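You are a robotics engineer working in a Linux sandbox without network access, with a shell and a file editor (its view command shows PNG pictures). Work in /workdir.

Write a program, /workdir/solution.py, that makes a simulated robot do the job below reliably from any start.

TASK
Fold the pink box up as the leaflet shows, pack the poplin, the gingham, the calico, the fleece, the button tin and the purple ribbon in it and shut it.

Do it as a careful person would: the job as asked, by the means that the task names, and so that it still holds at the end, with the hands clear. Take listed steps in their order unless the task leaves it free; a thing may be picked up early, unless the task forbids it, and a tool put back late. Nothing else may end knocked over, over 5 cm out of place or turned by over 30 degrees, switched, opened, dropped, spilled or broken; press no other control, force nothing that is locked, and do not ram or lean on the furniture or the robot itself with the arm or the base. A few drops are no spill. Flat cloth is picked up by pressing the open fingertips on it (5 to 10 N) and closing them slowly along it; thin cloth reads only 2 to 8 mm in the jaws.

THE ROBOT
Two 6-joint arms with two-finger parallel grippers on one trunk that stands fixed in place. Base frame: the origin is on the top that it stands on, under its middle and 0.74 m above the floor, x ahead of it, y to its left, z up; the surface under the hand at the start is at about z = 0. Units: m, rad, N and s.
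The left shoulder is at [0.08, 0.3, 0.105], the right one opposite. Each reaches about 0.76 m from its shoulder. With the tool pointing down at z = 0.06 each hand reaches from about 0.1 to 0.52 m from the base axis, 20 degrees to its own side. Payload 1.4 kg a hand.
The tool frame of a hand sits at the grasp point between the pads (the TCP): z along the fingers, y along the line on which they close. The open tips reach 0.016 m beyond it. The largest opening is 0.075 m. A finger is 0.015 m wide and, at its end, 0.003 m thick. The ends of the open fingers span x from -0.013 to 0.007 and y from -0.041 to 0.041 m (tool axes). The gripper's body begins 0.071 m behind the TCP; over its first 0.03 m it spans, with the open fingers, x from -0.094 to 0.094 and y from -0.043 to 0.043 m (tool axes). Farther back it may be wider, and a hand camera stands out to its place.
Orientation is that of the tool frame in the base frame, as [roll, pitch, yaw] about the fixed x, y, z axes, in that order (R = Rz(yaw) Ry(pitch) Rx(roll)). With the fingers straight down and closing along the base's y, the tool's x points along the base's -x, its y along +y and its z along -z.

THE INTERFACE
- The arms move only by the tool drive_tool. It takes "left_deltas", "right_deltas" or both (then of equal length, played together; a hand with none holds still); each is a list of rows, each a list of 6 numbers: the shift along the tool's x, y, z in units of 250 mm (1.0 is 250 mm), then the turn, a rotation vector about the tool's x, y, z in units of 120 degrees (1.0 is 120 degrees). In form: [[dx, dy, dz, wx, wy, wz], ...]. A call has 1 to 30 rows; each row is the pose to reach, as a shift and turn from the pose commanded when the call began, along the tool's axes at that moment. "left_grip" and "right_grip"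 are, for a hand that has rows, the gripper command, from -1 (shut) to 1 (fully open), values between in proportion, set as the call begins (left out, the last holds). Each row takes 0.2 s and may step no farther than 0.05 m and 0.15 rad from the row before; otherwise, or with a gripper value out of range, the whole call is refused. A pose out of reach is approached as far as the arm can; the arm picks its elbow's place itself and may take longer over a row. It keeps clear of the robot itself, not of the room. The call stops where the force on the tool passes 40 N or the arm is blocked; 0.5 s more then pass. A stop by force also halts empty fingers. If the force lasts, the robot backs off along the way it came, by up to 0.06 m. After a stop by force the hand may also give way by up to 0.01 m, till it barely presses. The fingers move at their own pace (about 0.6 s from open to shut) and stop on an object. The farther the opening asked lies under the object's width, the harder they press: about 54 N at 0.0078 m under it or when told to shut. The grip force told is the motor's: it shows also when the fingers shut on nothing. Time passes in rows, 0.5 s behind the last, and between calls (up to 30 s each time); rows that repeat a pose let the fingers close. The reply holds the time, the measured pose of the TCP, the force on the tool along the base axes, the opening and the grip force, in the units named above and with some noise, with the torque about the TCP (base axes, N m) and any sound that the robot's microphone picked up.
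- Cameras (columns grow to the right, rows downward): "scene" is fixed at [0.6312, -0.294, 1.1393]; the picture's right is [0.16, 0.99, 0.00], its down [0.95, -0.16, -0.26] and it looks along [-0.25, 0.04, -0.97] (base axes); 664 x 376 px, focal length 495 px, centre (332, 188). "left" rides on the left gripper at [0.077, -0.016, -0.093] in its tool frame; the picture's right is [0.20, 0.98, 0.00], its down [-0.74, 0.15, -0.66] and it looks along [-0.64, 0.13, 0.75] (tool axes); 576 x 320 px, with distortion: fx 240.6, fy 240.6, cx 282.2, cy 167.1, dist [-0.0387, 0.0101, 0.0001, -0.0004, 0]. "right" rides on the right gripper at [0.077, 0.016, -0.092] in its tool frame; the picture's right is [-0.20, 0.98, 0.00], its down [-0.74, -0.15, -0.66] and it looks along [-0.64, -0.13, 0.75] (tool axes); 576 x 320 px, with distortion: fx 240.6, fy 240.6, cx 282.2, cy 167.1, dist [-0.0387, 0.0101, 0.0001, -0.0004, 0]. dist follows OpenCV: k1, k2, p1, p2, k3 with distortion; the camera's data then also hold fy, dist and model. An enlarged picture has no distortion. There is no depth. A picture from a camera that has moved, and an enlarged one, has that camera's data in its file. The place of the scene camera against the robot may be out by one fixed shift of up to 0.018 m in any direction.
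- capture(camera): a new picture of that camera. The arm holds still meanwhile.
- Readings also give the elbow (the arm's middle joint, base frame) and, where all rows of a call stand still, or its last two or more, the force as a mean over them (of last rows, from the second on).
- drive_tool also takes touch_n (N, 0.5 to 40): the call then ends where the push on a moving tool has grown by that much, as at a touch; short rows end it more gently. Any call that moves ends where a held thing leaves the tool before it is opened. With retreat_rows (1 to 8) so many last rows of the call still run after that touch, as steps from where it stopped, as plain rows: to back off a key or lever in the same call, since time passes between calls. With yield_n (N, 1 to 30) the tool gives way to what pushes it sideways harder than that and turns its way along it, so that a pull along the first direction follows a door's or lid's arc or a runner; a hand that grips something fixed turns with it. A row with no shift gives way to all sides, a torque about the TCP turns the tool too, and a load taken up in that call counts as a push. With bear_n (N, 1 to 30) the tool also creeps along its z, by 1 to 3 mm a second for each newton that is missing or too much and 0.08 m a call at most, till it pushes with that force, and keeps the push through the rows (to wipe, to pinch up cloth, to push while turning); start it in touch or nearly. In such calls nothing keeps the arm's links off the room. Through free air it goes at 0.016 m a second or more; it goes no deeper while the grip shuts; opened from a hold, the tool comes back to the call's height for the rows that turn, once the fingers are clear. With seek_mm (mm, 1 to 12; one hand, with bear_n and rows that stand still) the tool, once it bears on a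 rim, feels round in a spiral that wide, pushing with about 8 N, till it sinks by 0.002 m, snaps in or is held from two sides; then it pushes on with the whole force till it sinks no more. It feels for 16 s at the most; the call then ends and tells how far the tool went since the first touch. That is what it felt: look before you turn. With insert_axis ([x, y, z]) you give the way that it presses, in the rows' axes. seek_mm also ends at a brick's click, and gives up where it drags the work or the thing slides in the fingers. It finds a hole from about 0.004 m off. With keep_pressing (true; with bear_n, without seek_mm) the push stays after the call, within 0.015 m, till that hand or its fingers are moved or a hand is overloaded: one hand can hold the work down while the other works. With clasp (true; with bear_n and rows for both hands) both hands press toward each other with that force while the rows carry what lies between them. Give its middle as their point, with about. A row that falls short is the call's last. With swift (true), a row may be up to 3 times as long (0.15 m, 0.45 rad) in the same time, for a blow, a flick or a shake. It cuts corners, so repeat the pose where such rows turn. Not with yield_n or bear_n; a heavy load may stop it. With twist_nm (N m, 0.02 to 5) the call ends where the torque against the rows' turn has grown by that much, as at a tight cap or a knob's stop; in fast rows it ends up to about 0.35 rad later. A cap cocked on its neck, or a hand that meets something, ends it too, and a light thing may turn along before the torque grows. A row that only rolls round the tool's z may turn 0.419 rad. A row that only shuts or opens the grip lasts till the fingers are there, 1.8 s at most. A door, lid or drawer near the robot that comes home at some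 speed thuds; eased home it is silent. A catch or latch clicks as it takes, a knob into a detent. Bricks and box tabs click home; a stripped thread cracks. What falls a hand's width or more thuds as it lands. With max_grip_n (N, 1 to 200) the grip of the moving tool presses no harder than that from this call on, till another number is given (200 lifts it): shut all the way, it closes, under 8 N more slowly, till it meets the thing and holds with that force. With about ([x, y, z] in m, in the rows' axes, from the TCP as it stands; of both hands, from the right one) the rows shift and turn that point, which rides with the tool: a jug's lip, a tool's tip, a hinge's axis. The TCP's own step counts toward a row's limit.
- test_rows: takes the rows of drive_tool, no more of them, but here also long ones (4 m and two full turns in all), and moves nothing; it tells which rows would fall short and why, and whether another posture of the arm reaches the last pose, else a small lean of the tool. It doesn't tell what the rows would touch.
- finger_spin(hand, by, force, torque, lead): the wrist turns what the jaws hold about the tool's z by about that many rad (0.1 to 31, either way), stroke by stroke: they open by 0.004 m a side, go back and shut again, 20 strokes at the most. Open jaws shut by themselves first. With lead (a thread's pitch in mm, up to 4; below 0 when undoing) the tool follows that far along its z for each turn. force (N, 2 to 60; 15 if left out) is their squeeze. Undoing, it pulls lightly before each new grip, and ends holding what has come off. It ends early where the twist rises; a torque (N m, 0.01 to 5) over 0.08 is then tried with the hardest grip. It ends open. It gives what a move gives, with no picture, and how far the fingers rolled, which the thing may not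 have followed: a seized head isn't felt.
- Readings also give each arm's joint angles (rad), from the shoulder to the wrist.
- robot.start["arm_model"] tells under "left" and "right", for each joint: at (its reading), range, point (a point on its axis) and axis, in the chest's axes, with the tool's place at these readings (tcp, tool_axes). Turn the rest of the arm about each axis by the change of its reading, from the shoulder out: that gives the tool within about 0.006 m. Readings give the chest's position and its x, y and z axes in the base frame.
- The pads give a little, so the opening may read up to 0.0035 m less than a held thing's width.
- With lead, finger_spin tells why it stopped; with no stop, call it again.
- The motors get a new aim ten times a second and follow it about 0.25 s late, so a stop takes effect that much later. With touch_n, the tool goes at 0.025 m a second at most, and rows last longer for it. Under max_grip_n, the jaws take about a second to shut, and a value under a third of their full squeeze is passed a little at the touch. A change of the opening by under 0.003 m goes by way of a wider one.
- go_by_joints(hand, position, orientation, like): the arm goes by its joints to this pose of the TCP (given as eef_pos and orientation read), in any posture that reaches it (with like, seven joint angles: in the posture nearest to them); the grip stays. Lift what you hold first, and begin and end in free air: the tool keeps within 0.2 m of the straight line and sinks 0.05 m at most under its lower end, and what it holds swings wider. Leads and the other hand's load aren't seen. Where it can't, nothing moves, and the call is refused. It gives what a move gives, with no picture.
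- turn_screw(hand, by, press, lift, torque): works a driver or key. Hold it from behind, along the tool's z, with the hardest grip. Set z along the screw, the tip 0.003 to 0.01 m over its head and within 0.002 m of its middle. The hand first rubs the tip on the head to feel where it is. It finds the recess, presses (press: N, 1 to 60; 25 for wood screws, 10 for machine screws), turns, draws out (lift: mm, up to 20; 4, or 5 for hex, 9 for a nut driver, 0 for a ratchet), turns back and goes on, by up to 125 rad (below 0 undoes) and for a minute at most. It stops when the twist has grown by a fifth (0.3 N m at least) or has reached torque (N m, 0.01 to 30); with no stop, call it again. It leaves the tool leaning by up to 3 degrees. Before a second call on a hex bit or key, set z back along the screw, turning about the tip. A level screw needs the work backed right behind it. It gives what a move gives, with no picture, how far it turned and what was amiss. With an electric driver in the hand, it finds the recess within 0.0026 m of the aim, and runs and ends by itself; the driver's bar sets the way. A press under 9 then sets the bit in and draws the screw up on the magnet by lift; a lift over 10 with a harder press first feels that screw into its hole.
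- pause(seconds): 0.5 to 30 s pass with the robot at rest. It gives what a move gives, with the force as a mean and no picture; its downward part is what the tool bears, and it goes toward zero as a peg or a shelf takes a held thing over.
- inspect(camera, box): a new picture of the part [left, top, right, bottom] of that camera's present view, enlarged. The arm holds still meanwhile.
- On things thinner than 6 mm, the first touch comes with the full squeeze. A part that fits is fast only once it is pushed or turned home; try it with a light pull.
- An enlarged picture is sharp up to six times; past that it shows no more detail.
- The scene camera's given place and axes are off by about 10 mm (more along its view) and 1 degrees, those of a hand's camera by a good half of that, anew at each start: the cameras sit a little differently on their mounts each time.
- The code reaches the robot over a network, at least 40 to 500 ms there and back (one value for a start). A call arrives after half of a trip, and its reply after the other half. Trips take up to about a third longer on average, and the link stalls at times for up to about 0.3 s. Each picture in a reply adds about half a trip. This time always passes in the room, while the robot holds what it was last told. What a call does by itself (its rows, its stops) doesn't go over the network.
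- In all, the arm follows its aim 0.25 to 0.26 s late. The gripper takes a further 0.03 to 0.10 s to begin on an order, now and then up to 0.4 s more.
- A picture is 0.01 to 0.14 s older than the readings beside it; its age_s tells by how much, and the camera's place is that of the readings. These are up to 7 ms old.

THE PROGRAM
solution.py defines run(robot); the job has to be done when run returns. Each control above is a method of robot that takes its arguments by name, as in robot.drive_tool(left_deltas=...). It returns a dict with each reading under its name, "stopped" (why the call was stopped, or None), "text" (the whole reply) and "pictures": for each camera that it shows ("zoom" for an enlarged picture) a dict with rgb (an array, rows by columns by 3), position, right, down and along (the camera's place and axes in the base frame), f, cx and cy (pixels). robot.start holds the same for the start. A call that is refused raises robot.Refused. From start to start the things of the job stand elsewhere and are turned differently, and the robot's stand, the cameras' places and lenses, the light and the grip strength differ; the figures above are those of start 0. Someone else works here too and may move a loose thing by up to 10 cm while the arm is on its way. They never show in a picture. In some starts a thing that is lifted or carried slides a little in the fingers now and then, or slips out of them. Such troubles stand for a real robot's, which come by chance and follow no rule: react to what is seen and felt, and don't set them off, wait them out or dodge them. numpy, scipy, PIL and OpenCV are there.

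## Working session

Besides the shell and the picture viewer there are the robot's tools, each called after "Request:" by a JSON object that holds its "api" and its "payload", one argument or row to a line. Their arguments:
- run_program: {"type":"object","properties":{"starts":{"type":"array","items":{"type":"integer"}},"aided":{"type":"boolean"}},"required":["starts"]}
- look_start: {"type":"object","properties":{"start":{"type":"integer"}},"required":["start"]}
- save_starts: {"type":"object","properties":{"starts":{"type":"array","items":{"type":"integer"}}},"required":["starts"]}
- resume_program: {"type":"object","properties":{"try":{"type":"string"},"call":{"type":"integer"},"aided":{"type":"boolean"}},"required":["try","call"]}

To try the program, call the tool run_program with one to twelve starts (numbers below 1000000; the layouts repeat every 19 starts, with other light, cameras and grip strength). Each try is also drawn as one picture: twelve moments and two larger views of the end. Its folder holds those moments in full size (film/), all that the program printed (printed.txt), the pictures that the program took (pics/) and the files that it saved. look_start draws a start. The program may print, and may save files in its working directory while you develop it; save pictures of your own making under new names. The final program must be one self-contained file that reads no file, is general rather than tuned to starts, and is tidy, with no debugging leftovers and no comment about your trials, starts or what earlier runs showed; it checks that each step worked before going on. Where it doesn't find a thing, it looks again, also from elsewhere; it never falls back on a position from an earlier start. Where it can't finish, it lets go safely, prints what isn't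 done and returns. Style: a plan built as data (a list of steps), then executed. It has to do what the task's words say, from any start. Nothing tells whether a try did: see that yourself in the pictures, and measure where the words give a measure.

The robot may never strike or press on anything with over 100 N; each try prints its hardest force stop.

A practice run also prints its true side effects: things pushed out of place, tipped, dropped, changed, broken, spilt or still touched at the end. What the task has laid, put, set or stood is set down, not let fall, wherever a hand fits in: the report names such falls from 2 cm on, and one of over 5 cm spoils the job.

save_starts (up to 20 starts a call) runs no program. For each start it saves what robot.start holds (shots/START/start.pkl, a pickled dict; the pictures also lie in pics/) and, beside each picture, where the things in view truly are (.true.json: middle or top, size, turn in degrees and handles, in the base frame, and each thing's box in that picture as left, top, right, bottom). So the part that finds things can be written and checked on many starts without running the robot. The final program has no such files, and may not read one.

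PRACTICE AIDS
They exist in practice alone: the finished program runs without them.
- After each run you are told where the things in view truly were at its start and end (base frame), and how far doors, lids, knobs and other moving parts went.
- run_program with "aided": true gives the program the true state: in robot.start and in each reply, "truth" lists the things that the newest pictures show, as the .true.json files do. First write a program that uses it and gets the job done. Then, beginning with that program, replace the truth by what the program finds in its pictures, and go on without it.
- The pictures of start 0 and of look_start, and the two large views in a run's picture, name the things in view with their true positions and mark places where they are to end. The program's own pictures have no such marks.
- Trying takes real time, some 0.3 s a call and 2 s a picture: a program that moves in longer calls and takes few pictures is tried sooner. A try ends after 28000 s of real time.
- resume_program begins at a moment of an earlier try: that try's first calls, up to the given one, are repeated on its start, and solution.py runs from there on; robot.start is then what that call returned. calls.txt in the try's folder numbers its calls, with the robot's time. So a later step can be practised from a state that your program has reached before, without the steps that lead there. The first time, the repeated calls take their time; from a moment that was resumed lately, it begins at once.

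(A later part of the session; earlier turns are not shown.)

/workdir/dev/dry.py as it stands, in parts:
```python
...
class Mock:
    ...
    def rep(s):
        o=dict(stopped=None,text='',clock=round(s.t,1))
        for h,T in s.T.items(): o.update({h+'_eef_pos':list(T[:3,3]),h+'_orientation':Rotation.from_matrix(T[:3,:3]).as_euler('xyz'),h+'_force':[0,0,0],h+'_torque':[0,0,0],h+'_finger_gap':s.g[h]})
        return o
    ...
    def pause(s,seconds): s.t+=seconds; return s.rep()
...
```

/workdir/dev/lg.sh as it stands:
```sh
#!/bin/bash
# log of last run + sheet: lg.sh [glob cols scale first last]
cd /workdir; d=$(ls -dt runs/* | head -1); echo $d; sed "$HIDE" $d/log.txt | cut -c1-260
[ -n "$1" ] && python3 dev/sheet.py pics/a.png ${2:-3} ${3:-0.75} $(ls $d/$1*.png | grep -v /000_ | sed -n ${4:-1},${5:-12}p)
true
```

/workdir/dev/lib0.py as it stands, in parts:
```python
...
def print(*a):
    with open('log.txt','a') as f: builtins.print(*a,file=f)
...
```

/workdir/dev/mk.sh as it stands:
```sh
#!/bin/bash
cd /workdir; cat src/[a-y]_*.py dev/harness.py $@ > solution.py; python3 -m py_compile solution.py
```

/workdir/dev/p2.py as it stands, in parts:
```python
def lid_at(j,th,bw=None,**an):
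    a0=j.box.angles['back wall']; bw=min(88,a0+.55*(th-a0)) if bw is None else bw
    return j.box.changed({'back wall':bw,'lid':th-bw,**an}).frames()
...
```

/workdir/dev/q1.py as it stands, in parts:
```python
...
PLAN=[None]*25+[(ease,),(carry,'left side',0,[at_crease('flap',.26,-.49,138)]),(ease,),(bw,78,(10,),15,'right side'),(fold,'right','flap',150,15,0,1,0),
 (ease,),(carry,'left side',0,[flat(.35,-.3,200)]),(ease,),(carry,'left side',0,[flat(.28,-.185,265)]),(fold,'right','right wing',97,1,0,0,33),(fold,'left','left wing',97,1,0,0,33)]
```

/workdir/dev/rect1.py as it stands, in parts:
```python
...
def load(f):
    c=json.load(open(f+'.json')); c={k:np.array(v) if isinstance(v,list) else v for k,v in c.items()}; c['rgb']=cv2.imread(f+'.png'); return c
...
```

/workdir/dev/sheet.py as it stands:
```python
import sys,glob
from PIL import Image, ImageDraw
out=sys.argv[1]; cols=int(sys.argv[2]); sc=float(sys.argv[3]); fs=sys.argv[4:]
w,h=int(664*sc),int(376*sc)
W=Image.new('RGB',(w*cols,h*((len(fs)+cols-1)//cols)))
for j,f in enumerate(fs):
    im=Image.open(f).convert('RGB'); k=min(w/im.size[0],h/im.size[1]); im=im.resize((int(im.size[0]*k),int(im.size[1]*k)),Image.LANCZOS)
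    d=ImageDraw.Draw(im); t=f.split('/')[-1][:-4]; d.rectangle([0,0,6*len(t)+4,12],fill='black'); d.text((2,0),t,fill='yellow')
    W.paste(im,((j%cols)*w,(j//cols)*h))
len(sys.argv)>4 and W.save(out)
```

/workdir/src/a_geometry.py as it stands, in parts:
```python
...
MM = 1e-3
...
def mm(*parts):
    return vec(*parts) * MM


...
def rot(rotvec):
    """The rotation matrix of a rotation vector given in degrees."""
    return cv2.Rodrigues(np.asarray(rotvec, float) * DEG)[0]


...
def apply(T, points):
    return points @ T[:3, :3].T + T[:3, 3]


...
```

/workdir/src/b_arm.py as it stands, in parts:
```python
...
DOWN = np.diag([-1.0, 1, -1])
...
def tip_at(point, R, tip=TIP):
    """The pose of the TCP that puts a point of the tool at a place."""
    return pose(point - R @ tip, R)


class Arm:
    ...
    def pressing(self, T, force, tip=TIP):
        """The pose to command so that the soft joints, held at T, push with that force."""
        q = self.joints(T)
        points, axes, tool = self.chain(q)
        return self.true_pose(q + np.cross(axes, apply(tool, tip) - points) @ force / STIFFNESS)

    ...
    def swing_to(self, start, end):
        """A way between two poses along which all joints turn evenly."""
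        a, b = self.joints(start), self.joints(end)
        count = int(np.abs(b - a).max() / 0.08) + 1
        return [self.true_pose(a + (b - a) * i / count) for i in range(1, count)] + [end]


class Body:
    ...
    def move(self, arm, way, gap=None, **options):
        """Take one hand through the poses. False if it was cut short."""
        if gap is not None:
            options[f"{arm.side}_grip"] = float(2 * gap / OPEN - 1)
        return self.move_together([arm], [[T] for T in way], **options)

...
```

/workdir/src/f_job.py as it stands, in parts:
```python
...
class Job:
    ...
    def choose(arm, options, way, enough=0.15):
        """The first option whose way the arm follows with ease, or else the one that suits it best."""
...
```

Request:
{"api": "resume_program", "payload": {
  "try": "067_start15",
  "call": 570,
  "aided": true
}}

```text
start 15: the program ran to its end; ended at 1310 s after 65 calls; force stops 0; side effects: none; picture: runs/068_start15/film.png
truly, at the start (base frame, m): pink box middle [0.313, -0.298, 0.002], turned 84.0 degrees; poplin middle [0.279, 0.215, 0.016], turned -35.0 degrees; gingham middle [0.367, 0.146, 0.016], turned -40.0 degrees; calico middle [0.231, 0.153, 0.016], turned -41.0 degrees; fleece middle [0.32, 0.084, 0.016], turned -36.0 degrees; button tin middle [0.189, 0.087, 0.017], turned -38.0 degrees; purple ribbon middle [0.268, 0.026, 0.017], turned -38.0 degrees; pink box front wall middle [0.404, -0.308, 0.002], turned to -0.0 degrees (shut 90.0, open 0.0); pink box wall top middle [0.426, -0.311, 0.002], turned to -0.0 degrees (shut 90.0, open 0.0); pink box inner wall middle [0.448, -0.313, 0.002], turned to 0.0 degrees (shut 90.0, open 0.0); pink box right front ear middle [0.418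, -0.188, 0.002], turned to 0.0 degrees (shut 90.0, open 0.0); pink box left front ear middle [0.391, -0.429, 0.002], turned to 0.0 degrees (shut 90.0, open 0.0); pink box right side middle [0.326, -0.178, 0.002], turned to 0.0 degrees (shut 90.0, open 0.0); pink box left side middle [0.299, -0.418, 0.002], turned to 0.0 degrees (shut 90.0, open 0.0); pink box back wall middle [0.222, -0.288, 0.002], turned to -0.0 degrees (shut 90.0, open 0.0); pink box right back ear middle [0.236, -0.168, 0.002], turned to 0.0 degrees (shut 90.0, open 0.0)
truly, at the end (base frame, m): gingham middle [0.268, -0.19, 0.011], turned -9.0 degrees; pink box lid flap middle [0.21, -0.176, 0.054], turned to 85.5 degrees (shut 90.0, open 0.0); pink box wall top middle [0.201, -0.175, 0.04], turned to 95.1 degrees (shut 90.0, open 0.0); pink box lid middle [0.278, -0.189, 0.055], turned to 82.2 degrees (shut 90.0, open 0.0); pink box front wall middle [0.198, -0.174, 0.021], turned to 89.2 degrees (shut 90.0, open 0.0); pink box left lid wing middle [0.29, -0.092, 0.041], turned to 86.9 degrees (shut 90.0, open 0.0); pink box left side middle [0.287, -0.087, 0.021], turned to 89.6 degrees (shut 90.0, open 0.0); pink box right side middle [0.25, -0.287, 0.021], turned to 89.6 degrees (shut 90.0, open 0.0); pink box back wall middle [0.341, -0.2, 0.021], turned to 85.3 degrees (shut 90.0, open 0.0); goods board middle [0.276, 0.119, 0.004], turned -38.0 degrees; yellow t-shirt middle [-0.083, -0.174, 0.034], its own corners (two of the hem, then the upper outer ends) [[0.013, -0.142, 0.003], [-0.079, -0.139, 0.001], [-0.152, -0.102, 0.004], [-0.049, -0.269, 0.001]], the middle of its top edge [-0.178, -0.215, 0.011], 23% lying open
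truly, parts that move: pink box front wall turns from 90 (shut) to 0 (open) degrees: -0 at the start, -0 to 89.3 on the way, 89.2 at the end; pink box wall top turns from 90 (shut) to 0 (open) degrees: -0 at the start, -0 to 95.1 on the way, 95.1 at the end; pink box inner wall turns from 90 (shut) to 0 (open) degrees: 0 at the start, 0 to 97.1 on the way, 88.3 at the end; pink box right front ear turns from 90 (shut) to 0 (open) degrees: 0 at the start, 0 to 89.5 on the way, 89.5 at the end; pink box left front ear turns from 90 (shut) to 0 (open) degrees: 0 at the start, 0 to 0 on the way, 0 at the end; pink box right side turns from 90 (shut) to 0 (open) degrees: 0 at the start, 0 to 89.6 on the way, 89.6 at the end; pink box left side turns from 90 (shut) to 0 (open) degrees: 0 at the start, 0 to 89.6 on the way, 89.6 at the end; pink box back wall turns from 90 (shut) to 0 (open) degrees: -0 at the start, -0 to 90.6 on the way, 85.3 at the end
```

```bash
cd /workdir && HIDE='s/ \(FW\|WT\|IW\|.[FB]E\)[0-9]\S*//g;/^ \[/d;/ease/d;s/ M \[[^]]*\]//' dev/lg.sh; python3 dev/sheet.py pics/a.png 3 0.75 $(ls runs/068*/pics/*right.png | sed -n '1,2p;4,7p;10,11p;14p')
```

```text
runs/068_start15
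resumed 067_start15/state_1140.5_0.2449.pkl 1140.5
 fit 577 E[[ 265.33 -185.8    -0.03] -99.9 404] LS90~2 RS90~2 BW91 LID64 LW53~3 RW86~3 FL88~2 | T[[0.265, -0.185, 0.002] -100.0 0] LS88 RS88 BW90 LID63 RW86 FL89
== done 44 uncage call 578 t 1154.2
(162, -6) r tip [ -0.4 -45.8  69.5] err [-0.4  0.1  1.9] [-0.3  0.2 -0. ] F [-0.3 -0.5  2. ] gap 47.8 T[[0.265, -0.186, 0.002] -100.0 0] LS88 RS88 BW91 LID70 RW86 FL89
(162, 5) r tip [  1.4 -39.2  66.4] err [ 1.4 -4.2 -1.2] [-1.1 -0.2 -0. ] F [ 0.3 -1.2  0.5] gap 47.8  LS88 RS88 BW90 LID71 RW86 FL89
(163, 12) r tip [  2.1 -35.2  64.5] err [ 2.1 -6.9 -0.7] [-1.5 -0.3 -0.1] F [ 0.4 -1.5  1.5] gap 47.8  LS88 RS88 BW90 LID72 RW86 FL90
(166, 13) r tip [  2.2 -34.7  59.3] err [ 2.2 -6.6  1.3] [-1.4 -0.2 -0.1] F [ 0.1 -1.5  2.5] gap 47.8  LS88 RS88 BW90 LID76 RW86 FL90
(170, 13) r tip [  2.  -34.1  57.3] err [ 2.  -5.3  8.7] [-1.1  0.1 -0.1] F [-1.3 -2.7 12.5] gap 48.3  LS88 RS88 BW88 LID78 RW86 FL88
off r tip [  1.4 -42.4  84. ] err [ 1.4  2.3 -1.9] [ 0.3 -0.3 -0. ] F [-0.1  0.2 -0.3] gap 47.8  LS88 RS88 BW88 LID78 RW86 FL89
== done 45 tuck call 604 t 1176.0
(55, 2) r tip [ -0.2 -44.9  70.5] err [-0.2  0.2 15.4] [0.5 0.7 0. ] F [-0.6  2.5 15.9] gap 59.8  LS88 RS88 BW88 LID79 LW86 RW86 FL89
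(42, 2) r tip [  1.  -44.2  67.7] err [ 1.   0.8 25.7] [ 1.3  0.8 -0.1] F [-0.8  1.4 24.8] gap 59.8  LS89 RS89 BW85 LID82 LW86 RW86 FL85
(42, 8) r tip [  1.9 -44.4  65.1] err [ 1.9  0.6 23.1] [ 0.9  0.4 -0. ] F [-1.5  1.  28.5] gap 59.6  LS89 RS89 BW85 LID82 LW87 RW87 FL85
off r tip [  0.9 -44.8 108.9] err [ 0.9  0.2 -1.1] [-0.2  0.   0. ] F [ 0.3 -0.1 -0.3] gap 59.8  LS90 RS90 BW85 LID82 LW87 RW87 FL86
30 s r tip [  0.3 -44.5 109.2] err [ 0.3  0.5 -0.8] [-0.1  0.1  0. ] F [ 0.1 -0.3 -0.4] gap 59.8  LS90 RS90 BW85 LID82 LW87 FL86
30 s r tip [  0.1 -44.5 109.4] err [ 0.1  0.5 -0.6] [-0.1  0.1  0. ] F [ 0.3 -0.4  0.1] gap 59.8  LS90 RS90 BW85 LID82 LW87 FL86
30 s r tip [  0.1 -44.4 109.5] err [ 0.1  0.6 -0.5] [-0.1  0.1  0. ] F [-0.   0.2 -0.5] gap 59.8  LS90 RS90 BW85 LID82 LW87 FL86
== done 46 home call 635 t 1309.7
```

View /workdir/pics/a.png

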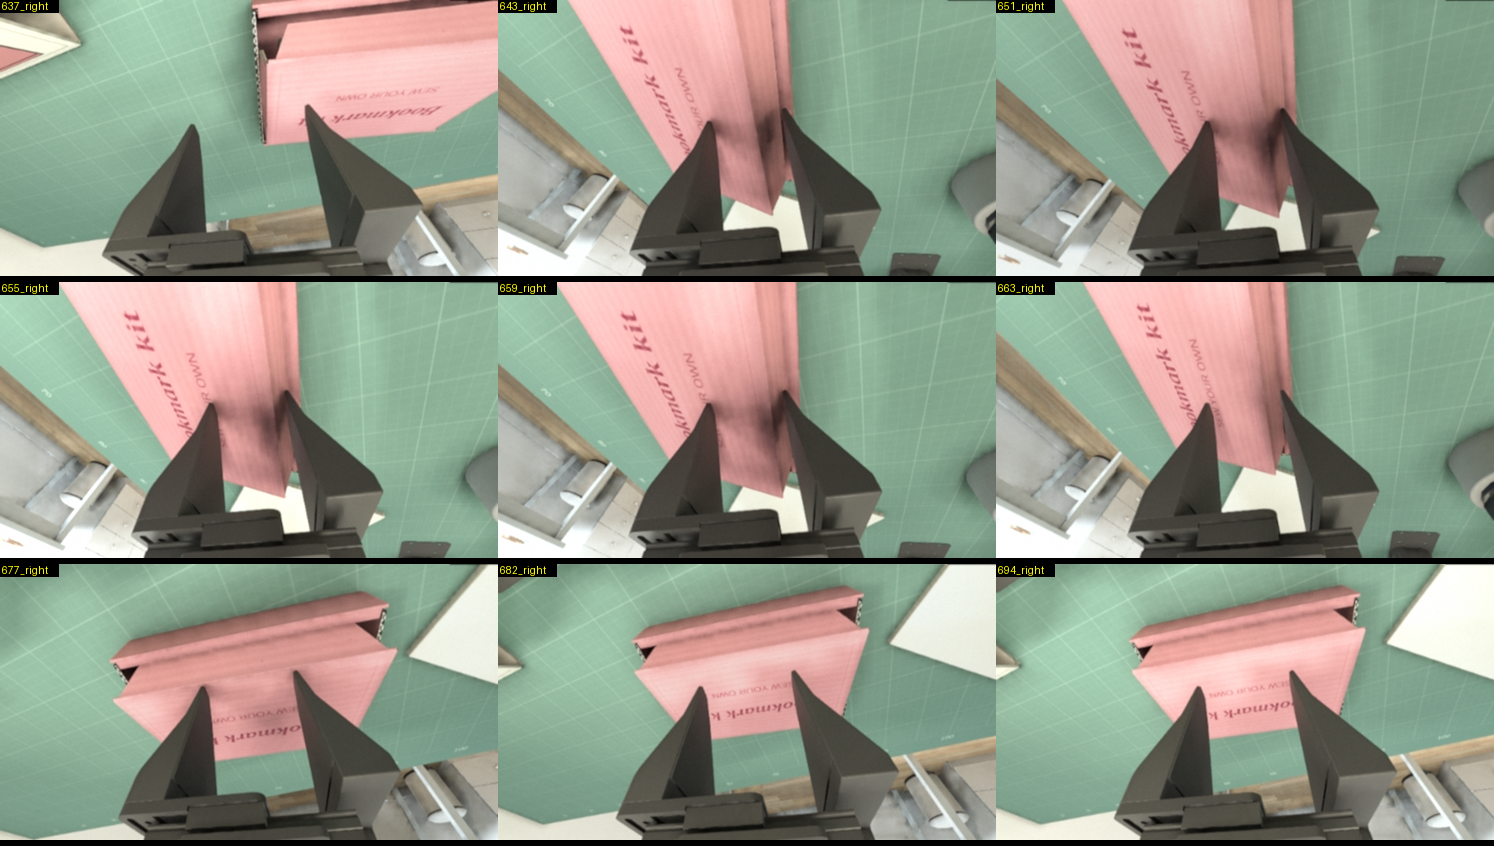

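```bash
cd /workdir && cat >> dev/q3.py <<'EOF'
def notch(j,sp,th,g,fz=0,up=0,lean=23,u=211):
    B=j.box.T; F=lid_at(j,th,90)['lid']; R=B[:3,:3]@rot(X*lean)@rot(Z*sp)@DOWN; s=np.sign(R[:,1]@B[:3,1]); t=mm(0,s*g/2,16)
    return j.right.pressing(tip_at(apply(F,mm(0,u,0))+Z*up*MM,R,t),-Z*fz,t)
def tuck(j):
    b=j.body; a=j.right; t0=j.box.angles['back wall']+j.box.angles['lid']
    sp=j.choose(a,(0,180),lambda s:[notch(j,s,t0,56,0,45),notch(j,s,170,34,3)])
    b.move(a,a.swing_to(a.goal,notch(j,sp,t0,56,0,45))+[notch(j,sp,t0,56)],gap=56,step=20)
    for th,g,f in ((160,56,2),(161,48,2),(162,41,2),(163,35,2),(167,35,2.2),(170,35,2.2)):
        b.move(a,[notch(j,sp,th,g,f)],gap=g,step=5,rest=1); rep(j,(th,g),[(a,notch(j,sp,th,g))],a)
    b.move(a,[notch(j,sp,169,45),notch(j,sp,169,45,0,35)],gap=45,step=8); rep(j,'off',[(a,None)],a)
def home(j):
    b=j.body; a=j.right; B=j.box.T
    at=lambda z,f=0: a.pressing(B@tip_at(mm(0,-45,z),rot(Z*90)@DOWN),-Z*f)
    b.move(a,a.swing_to(a.goal,at(85)),gap=60)
    for z,f in ((55,2),(42,2),(42,8)):
        b.move(a,[at(z,f)],step=6,rest=1); rep(j,(z,f),[(a,at(z))],a)
        if a.force[2]>12: return
    b.robot.pause(seconds=20); b.move(a,[at(42),at(110)],step=10); rep(j,'off',[(a,None)],a)
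    for i in range(3): b.robot.pause(seconds=30); rep(j,'30 s',[(a,None)],a)
PLAN[44:]=[(uncage,),(tuck,),(home,)]
EOF
dev/mk.sh dev/clash.py dev/y[1-6].py dev/z[1-6].py dev/p[1235].py dev/q[123].py && python3 dev/dry.py 068 578 | tail -22
```

```text
== done 45 tuck call 608 t 1171.6
== done 46 home call 639 t 1296.3
```

Request:
{"api": "resume_program", "payload": {
  "try": "068_start15",
  "call": 578,
  "aided": true
}}

```text
start 15: the program ran to its end; ended at 1312 s after 61 calls; force stops 0; side effects: none; picture: runs/069_start15/film.png
truly, at the start (base frame, m): pink box middle [0.313, -0.298, 0.002], turned 84.0 degrees; poplin middle [0.279, 0.215, 0.016], turned -35.0 degrees; gingham middle [0.367, 0.146, 0.016], turned -40.0 degrees; calico middle [0.231, 0.153, 0.016], turned -41.0 degrees; fleece middle [0.32, 0.084, 0.016], turned -36.0 degrees; button tin middle [0.189, 0.087, 0.017], turned -38.0 degrees; purple ribbon middle [0.268, 0.026, 0.017], turned -38.0 degrees; pink box front wall middle [0.404, -0.308, 0.002], turned to -0.0 degrees (shut 90.0, open 0.0); pink box wall top middle [0.426, -0.311, 0.002], turned to -0.0 degrees (shut 90.0, open 0.0); pink box inner wall middle [0.448, -0.313, 0.002], turned to 0.0 degrees (shut 90.0, open 0.0); pink box right front ear middle [0.418, -0.188, 0.002], turned to 0.0 degrees (shut 90.0, open 0.0); pink box left front ear middle [0.391, -0.429, 0.002], turned to 0.0 degrees (shut 90.0, open 0.0); pink box right side middle [0.326, -0.178, 0.002], turned to 0.0 degrees (shut 90.0, open 0.0); pink box left side middle [0.299, -0.418, 0.002], turned to 0.0 degrees (shut 90.0, open 0.0); pink box back wall middle [0.222, -0.288, 0.002], turned to -0.0 degrees (shut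 90.0, open 0.0); pink box right back ear middle [0.236, -0.168, 0.002], turned to 0.0 degrees (shut 90.0, open 0.0)
truly, at the end (base frame, m): pink box middle [0.264, -0.186, 0.002], turned -100.0 degrees; pink box inside top [0.266, -0.186, 0.003], turned -100.0 degrees; button tin middle [0.25, -0.124, 0.012], turned -44.0 degrees; pink box wall top middle [0.196, -0.173, 0.041], turned to 81.9 degrees (shut 90.0, open 0.0); pink box lid middle [0.268, -0.186, 0.039], turned to 90.6 degrees (shut 90.0, open 0.0); pink box lid flap middle [0.203, -0.175, 0.022], turned to 89.8 degrees (shut 90.0, open 0.0); pink box inner wall middle [0.2, -0.174, 0.022], turned to 97.0 degrees (shut 90.0, open 0.0); pink box front wall middle [0.193, -0.173, 0.021], turned to 89.3 degrees (shut 90.0, open 0.0); pink box left front ear middle [0.21, -0.097, 0.021], turned to 89.5 degrees (shut 90.0, open 0.0); pink box left lid wing middle [0.284, -0.09, 0.025], turned to 86.9 degrees (shut 90.0, open 0.0); pink box right lid wing middle [0.249, -0.282, 0.025], turned to 87.0 degrees (shut 90.0, open 0.0); pink box left side middle [0.282, -0.085, 0.021], turned to 89.0 degrees (shut 90.0, open 0.0); pink box right side middle [0.246, -0.286, 0.021], turned to 89.0 degrees (shut 90.0, open 0.0); pink box back wall middle [0.334, -0.198, 0.021], turned to 90.6 degrees (shut 90.0, open 0.0); goods board middle [0.276, 0.119, 0.004], turned -38.0 degrees; yellow t-shirt middle [-0.083, -0.174, 0.034], its own corners (two of the hem, then the upper outer ends) [[0.013, -0.142, 0.003], [-0.079, -0.139, 0.001], [-0.152, -0.102, 0.004], [-0.049, -0.269, 0.001]], the middle of its top edge [-0.178, -0.215, 0.011], 23% lying open
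truly, parts that move: pink box front wall turns from 90 (shut) to 0 (open) degrees: -0 at the start, -0 to 89.3 on the way, 89.3 at the end; pink box wall top turns from 90 (shut) to 0 (open) degrees: -0 at the start, -0 to 81.9 on the way, 81.9 at the end; pink box inner wall turns from 90 (shut) to 0 (open) degrees: 0 at the start, 0 to 97 on the way, 97 at the end; pink box right front ear turns from 90 (shut) to 0 (open) degrees: 0 at the start, 0 to 89.5 on the way, 89.5 at the end; pink box left front ear turns from 90 (shut) to 0 (open) degrees: 0 at the start, 0 to 89.5 on the way, 89.5 at the end; pink box right side turns from 90 (shut) to 0 (open) degrees: 0 at the start, 0 to 89 on the way, 89 at the end; pink box left side turns from 90 (shut) to 0 (open) degrees: 0 at the start, 0 to 89 on the way, 89 at the end; pink box back wall turns from 90 (shut) to 0 (open) degrees: -0 at the start, -0 to 90.7 on the way, 90.6 at the end
```

```bash
cd /workdir && HIDE='s/ \(FW\|WT\|IW\|.[FB]E\)[0-9]\S*//g;/^ \[/d;/ease/d;s/ M \[[^]]*\]//' dev/lg.sh; python3 dev/sheet.py pics/a.png 3 0.75 $(ls runs/069*/pics/*right.png | sed -n '1p;4p;6p;8p;10p;14p')
```

```text
runs/069_start15
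resumed 068_start15/state_1154.2_0.231.pkl 1154.2
(160, 56) r tip [ -1.4 -45.3  67.4] err [-1.4  3.   2.3] [0.5 0.3 0.1] F [-0.8  0.4  1.5] gap 55.9 T[[0.265, -0.185, 0.002] -100.0 0] LS88 RS88 BW91 LID67 LW86 RW86 FL89
(161, 48) r tip [ -0.6 -44.8  67. ] err [-0.6  0.4  2. ] [0.2 0.3 0.2] F [ 0.1 -0.9  2. ] gap 48.1 T[[0.264, -0.185, 0.002] -100.0 0] LS88 RS88 BW91 LID68 LW86 RW86 FL89
(162, 41) r tip [ -0.5 -43.6  66.3] err [-0.5 -1.   1.6] [-0.1  0.4  0.1] F [-0.3 -1.1  1.8] gap 41.2 T[[0.262, -0.185, 0.002] -100.0 0] LS88 RS88 BW91 LID70 LW86 RW86 FL101
(163, 35) r tip [ -0.2 -42.2  64.9] err [-0.3 -1.8  0.6] [-0.8  0.4  0.2] F [-0.5 -0.5  1.7] gap 35.0 T[[0.263, -0.185, 0.002] -100.0 0] LS88 RS88 BW91 LID72 LW86 FL110
(167, 35) r tip [ -0.5 -43.9  58.2] err [-0.5 -1.6  0.7] [-0.7  0.5  0.2] F [-0.2 -0.2  2.2] gap 35.0 T[[0.264, -0.185, 0.002] -100.0 0] LS88 RS88 BW90 LID76 LW86 FL108
(170, 35) r tip [ -0.5 -44.4  52.7] err [-0.5 -1.   0.4] [-0.8  0.2  0.2] F [ 0.3 -0.2  2. ] gap 35.0 T[[0.264, -0.185, 0.002] -100.0 0] LS88 RS88 BW90 LID79 LW86 FL106
off r tip [  0.1 -47.1  85.1] err [ 0.1  0.5 -2. ] [-0.3  0.1 -0.3] F [-0.1 -0.3 -0.2] gap 45.1 T[[0.264, -0.185, 0.002] -100.0 0] LS88 RS88 BW90 LID79 LW86 FL96
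== done 45 tuck call 608 t 1178.2
(55, 2) r tip [  0.3 -45.6  56. ] err [ 0.3 -0.6  1. ] [-0.2  0.1 -0.2] F [-0.6 -0.5  1.9] gap 60.0 T[[0.264, -0.185, 0.002] -100.0 0] LS88 RS88 BW91 LID82 LW86 FL95
(42, 2) r tip [  0.4 -46.3  43.8] err [ 0.4 -1.3  1.8] [-0.6  0.1 -0.2] F [-0.3 -0.2  2.3] gap 60.0 T[[0.264, -0.185, 0.002] -100.0 0] LS89 RS89 BW91 LID88 LW87 FL92
(42, 8) r tip [  0.8 -46.1  39.5] err [ 0.8 -1.1 -2.5] [-0.6 -0.2 -0.2] F [-0.1 -0.2  2.8] gap 59.8 T[[0.264, -0.185, 0.002] -100.0 0] LS89 RS89 BW91 LID90 LW87 RW87 FL90
off r tip [ -0.8 -45.4 109.2] err [-0.8 -0.4 -0.8] [-0.6  0.1 -0.2] F [-0.3  0.  -0.4] gap 60.0 T[[0.264, -0.186, 0.002] -100.0 0] LS89 RS89 BW91 LID91 LW87 RW87 FL90
30 s r tip [ -0.9 -44.7 110. ] err [-0.9  0.3  0. ] [-0.3  0.1 -0.2] F [-0.   0.1  0.1] gap 60.0 T[[0.264, -0.186, 0.002] -100.0 0] LS89 RS89 BW91 LID91 LW87 RW87 FL90
30 s r tip [ -1.  -44.5 110.3] err [-1.   0.5  0.3] [-0.3  0.2 -0.2] F [ 0.3  0.1 -0.1] gap 60.0 T[[0.264, -0.186, 0.002] -100.0 0] LS89 RS89 BW91 LID91 LW87 RW87 FL90
30 s r tip [ -0.9 -44.4 110.4] err [-0.9  0.6  0.4] [-0.3  0.2 -0.2] F [-0.2  0.  -0.3] gap 60.0 T[[0.264, -0.186, 0.002] -100.0 0] LS89 RS89 BW91 LID91 LW87 RW87 FL90
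== done 46 home call 639 t 1311.7
```

View /workdir/pics/a.png

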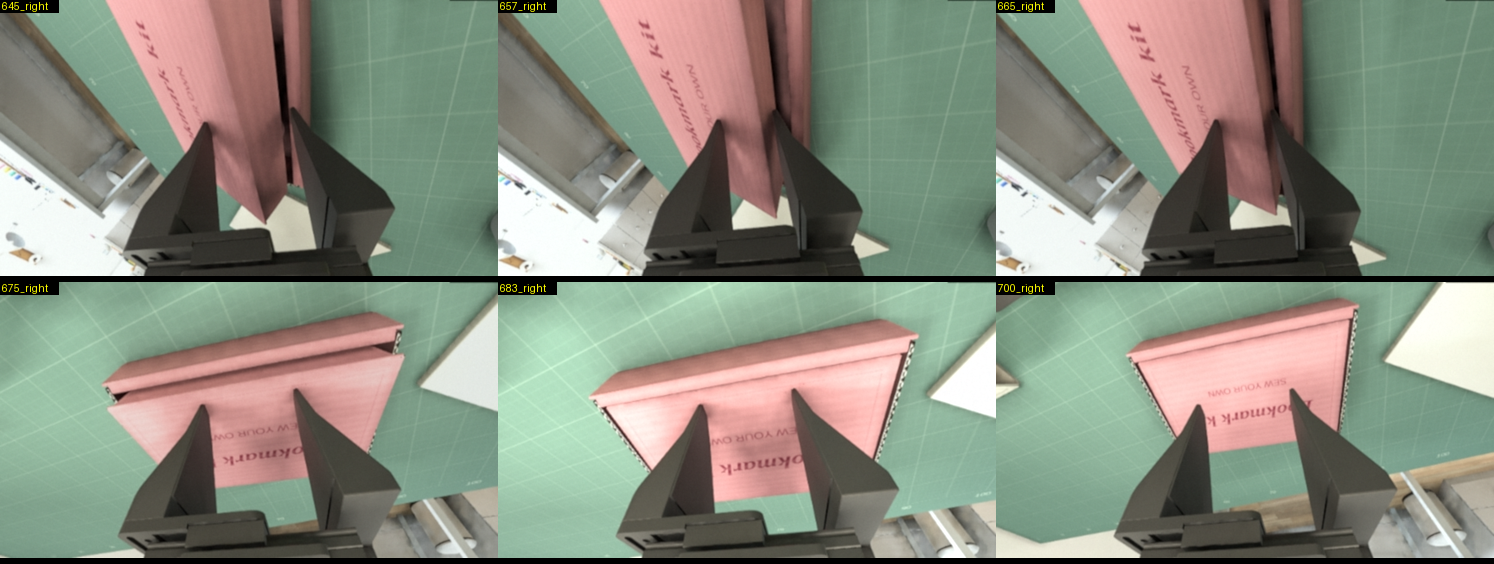

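```bash
cd /workdir && grep -v '^ fit\|^==' runs/018*/log.txt | cut -c1-220 | head -30; python3 - <<'EOF'
import json,glob
for s in range(19):
    t=json.load(open(glob.glob(f'/workdir/shots/{s}/pics/*scene.true.json')[0]))
    t=t if isinstance(t,list) else t.get('things',t)
    d={x['name']:x for x in t}
    o=[(n,x.get('centre',[0,0])[:2]) for n,x in d.items() if not n.startswith('pink') and n not in('poplin','gingham','calico','fleece','button tin','purple ribbon','goods board')]
    print(s,d['pink box']['centre'][:2],d['pink box']['yaw'],'board',d.get('goods board',{}).get('centre',[])[:2],d.get('goods board',{}).get('yaw'),o)
EOF
python3 dev/sheet.py pics/a.png 4 0.6 $(for s in $(seq 0 18); do ls shots/$s/pics/*scene.png; done)
```

```text
right 12 [ 6.56  3.19 -1.03  0.07 -0.44  0.76  0.   -0.18 -0.12  1.38  1.66 -1.33  2.41 -2.27 -8.78  0.26  0.04 -0.43] 1.0 [-0.94 -0.2  -0.25 -1.03]
left 9 [18.93 -1.67 -4.89 -0.07 -0.26  0.57  0.   -0.68  0.47  3.87 -0.78 -1.99  1.08  0.46 -7.4   0.42  0.17  0.19] 1.03 [0.64 0.02 0.15 0.93]
dragged r tip [-11.7 -88.    0.8] err [-1.1 -0.1 -2.2] [ 0.3  0.2 -0.2] F [-0.3  6.9 14. ] gap 75.0 T[[0.422, -0.317, 0.002] 85.0 0]
16 20 0.5 5 tip moved [136.05 -26.06   0.84] blank [108.77 -19.56  -0.01] 6.0 1.51
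dragged r tip [-12.9 129.5   1.7] err [-1.9  7.4 -1.3] [ 2.2  0.5 -0.3] F [-0.2 -4.3  9.2] gap 75.0 T[[0.365, -0.316, 0.002] 88.0 0]
10 20 0.5 5 tip moved [-80.3   -6.68   1.73] blank [-56.58  -1.38  -0.01] 4.49 2.44
dragged r tip [ -0.9 -34.2   1.5] err [ 0.1 -0.3 -1.5] [-0.3 -0.1 -0.1] F [-0.3  5.   8.2] gap 75.0 T[[0.436, -0.32, 0.002] 87.0 0]
10 7 0.5 5 tip moved [84.13 -3.91  1.47] blank [72.6 -3.  -0. ] 2.05 -0.31
dragged r tip [-102.3   35.4    1.4] err [-1.8  0.8 -1.6] [ 0.2  0.5 -1.6] F [2.7 1.6 6.3] gap 75.0 T[[0.446, -0.394, 0.002] 87.0 0]
10 20 0.5 5 tip moved [  10.34 -102.81    1.37] blank [  8.57 -73.35  -0.01] 2.36 -0.27
dragged r tip [-2.9 89.3  2.2] err [-2.8 33.7 -0.8] [ 7.4  0.8 -0.5] F [ 0.3 -2.4  9.6] gap 75.0 T[[0.435, -0.388, 0.002] 91.0 0]
10 20 0.5 5 tip moved [-39.42  -1.08   2.22] blank [-7.84  2.24 -0.01] 42.64 3.79
dragged r tip [72.3 39.9  3.4] err [2.4 1.8 0.4] [ 0.3 -0.2  1.4] F [-3.8  0.3  8.9] gap 75.0 T[[0.449, -0.337, 0.002] 90.0 0]
10 20 0.5 25 tip moved [ 8.64 72.48  3.41] blank [ 9.8  51.64 -0.  ] -1.15 -0.83
dragged r tip [ 19.2 -34.7   3.8] err [ 1.2 -6.9  0.8] [-1.8 -0.2  0.8] F [-2.   3.3  7.8] gap 75.0 T[[0.519, -0.324, 0.002] 91.0 0]
12 10 0.6 25 tip moved [84.6  19.7   3.76] blank [69.55 13.1  -0.  ] -0.32 0.63
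dragged r tip [ 9.3 24.6  1.1] err [  4.1 -14.1  -1.9] [-2.9 -0.4  0.9] F [-0.5  3.2  8.2] gap 75.0 T[[0.541, -0.319, 0.002] 91.0 0]
12 10 0.6 5 tip moved [25.22  9.7   1.14] blank [22.94  4.95 -0.01] -0.95 0.47
[np.float64(0.32), np.float64(0.59), np.float64(0.9), np.float64(1.11), np.float64(0.78)] -0.21
Traceback (most recent call last):
  File "solution.py", line 742, in run
    execute(job,step) if 'execute' in globals() else step[0](job,*step[1:])
                                                     ~~~~~~~^^^^^^^^^^^^^^^
  File "solution.py", line 767, in side
    b.travel(arm,ps(40,55,10),above=20); j.look(arm,moved=3)
    ~~~~~~~~^^^^^^^^^^^^^^^^^^^^^^^^^^^
  File "solution.py", line 245, in travel
    if not self.move(arm, thin_out(arm.goal, way + [T]), **options):
           ~~~~~~~~~^^^^^^^^^^^^^^^^^^^^^^^^^^^^^^^^^^^^^^^^^^^^^^^
  File "solution.py", line 218, in move
0 [0.357, -0.29] -179.0 board [] None []
1 [0.29, -0.253] 83.0 board [] None []
2 [0.333, -0.275] -151.0 board [] None []
3 [0.267, -0.255] 95.0 board [] None []
4 [0.268, -0.232] 81.0 board [0.317, 0.116] 81.0 []
5 [0.337, -0.27] 71.0 board [] None []
6 [0.216, -0.185] 174.0 board [0.296, 0.131] 37.0 []
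7 [0.293, -0.303] -157.0 board [0.295, 0.134] -30.0 []
8 [0.258, -0.328] -157.0 board [0.324, 0.151] 110.0 []
9 [0.255, -0.36] 170.0 board [] None []
10 [0.371, -0.375] -161.0 board [] None []
11 [0.315, -0.271] 99.0 board [] None []
12 [0.339, -0.307] 81.0 board [] None []
13 [0.338, -0.276] -158.0 board [] None []
14 [0.253, -0.203] 67.0 board [0.324, 0.177] -127.0 []
15 [0.313, -0.298] 84.0 board [] None []
16 [0.267, -0.214] 83.0 board [0.338, 0.105] 155.0 []
17 [0.283, -0.278] 77.0 board [] None []
18 [0.28, -0.251] 114.0 board [0.289, 0.078] 95.0 []
```

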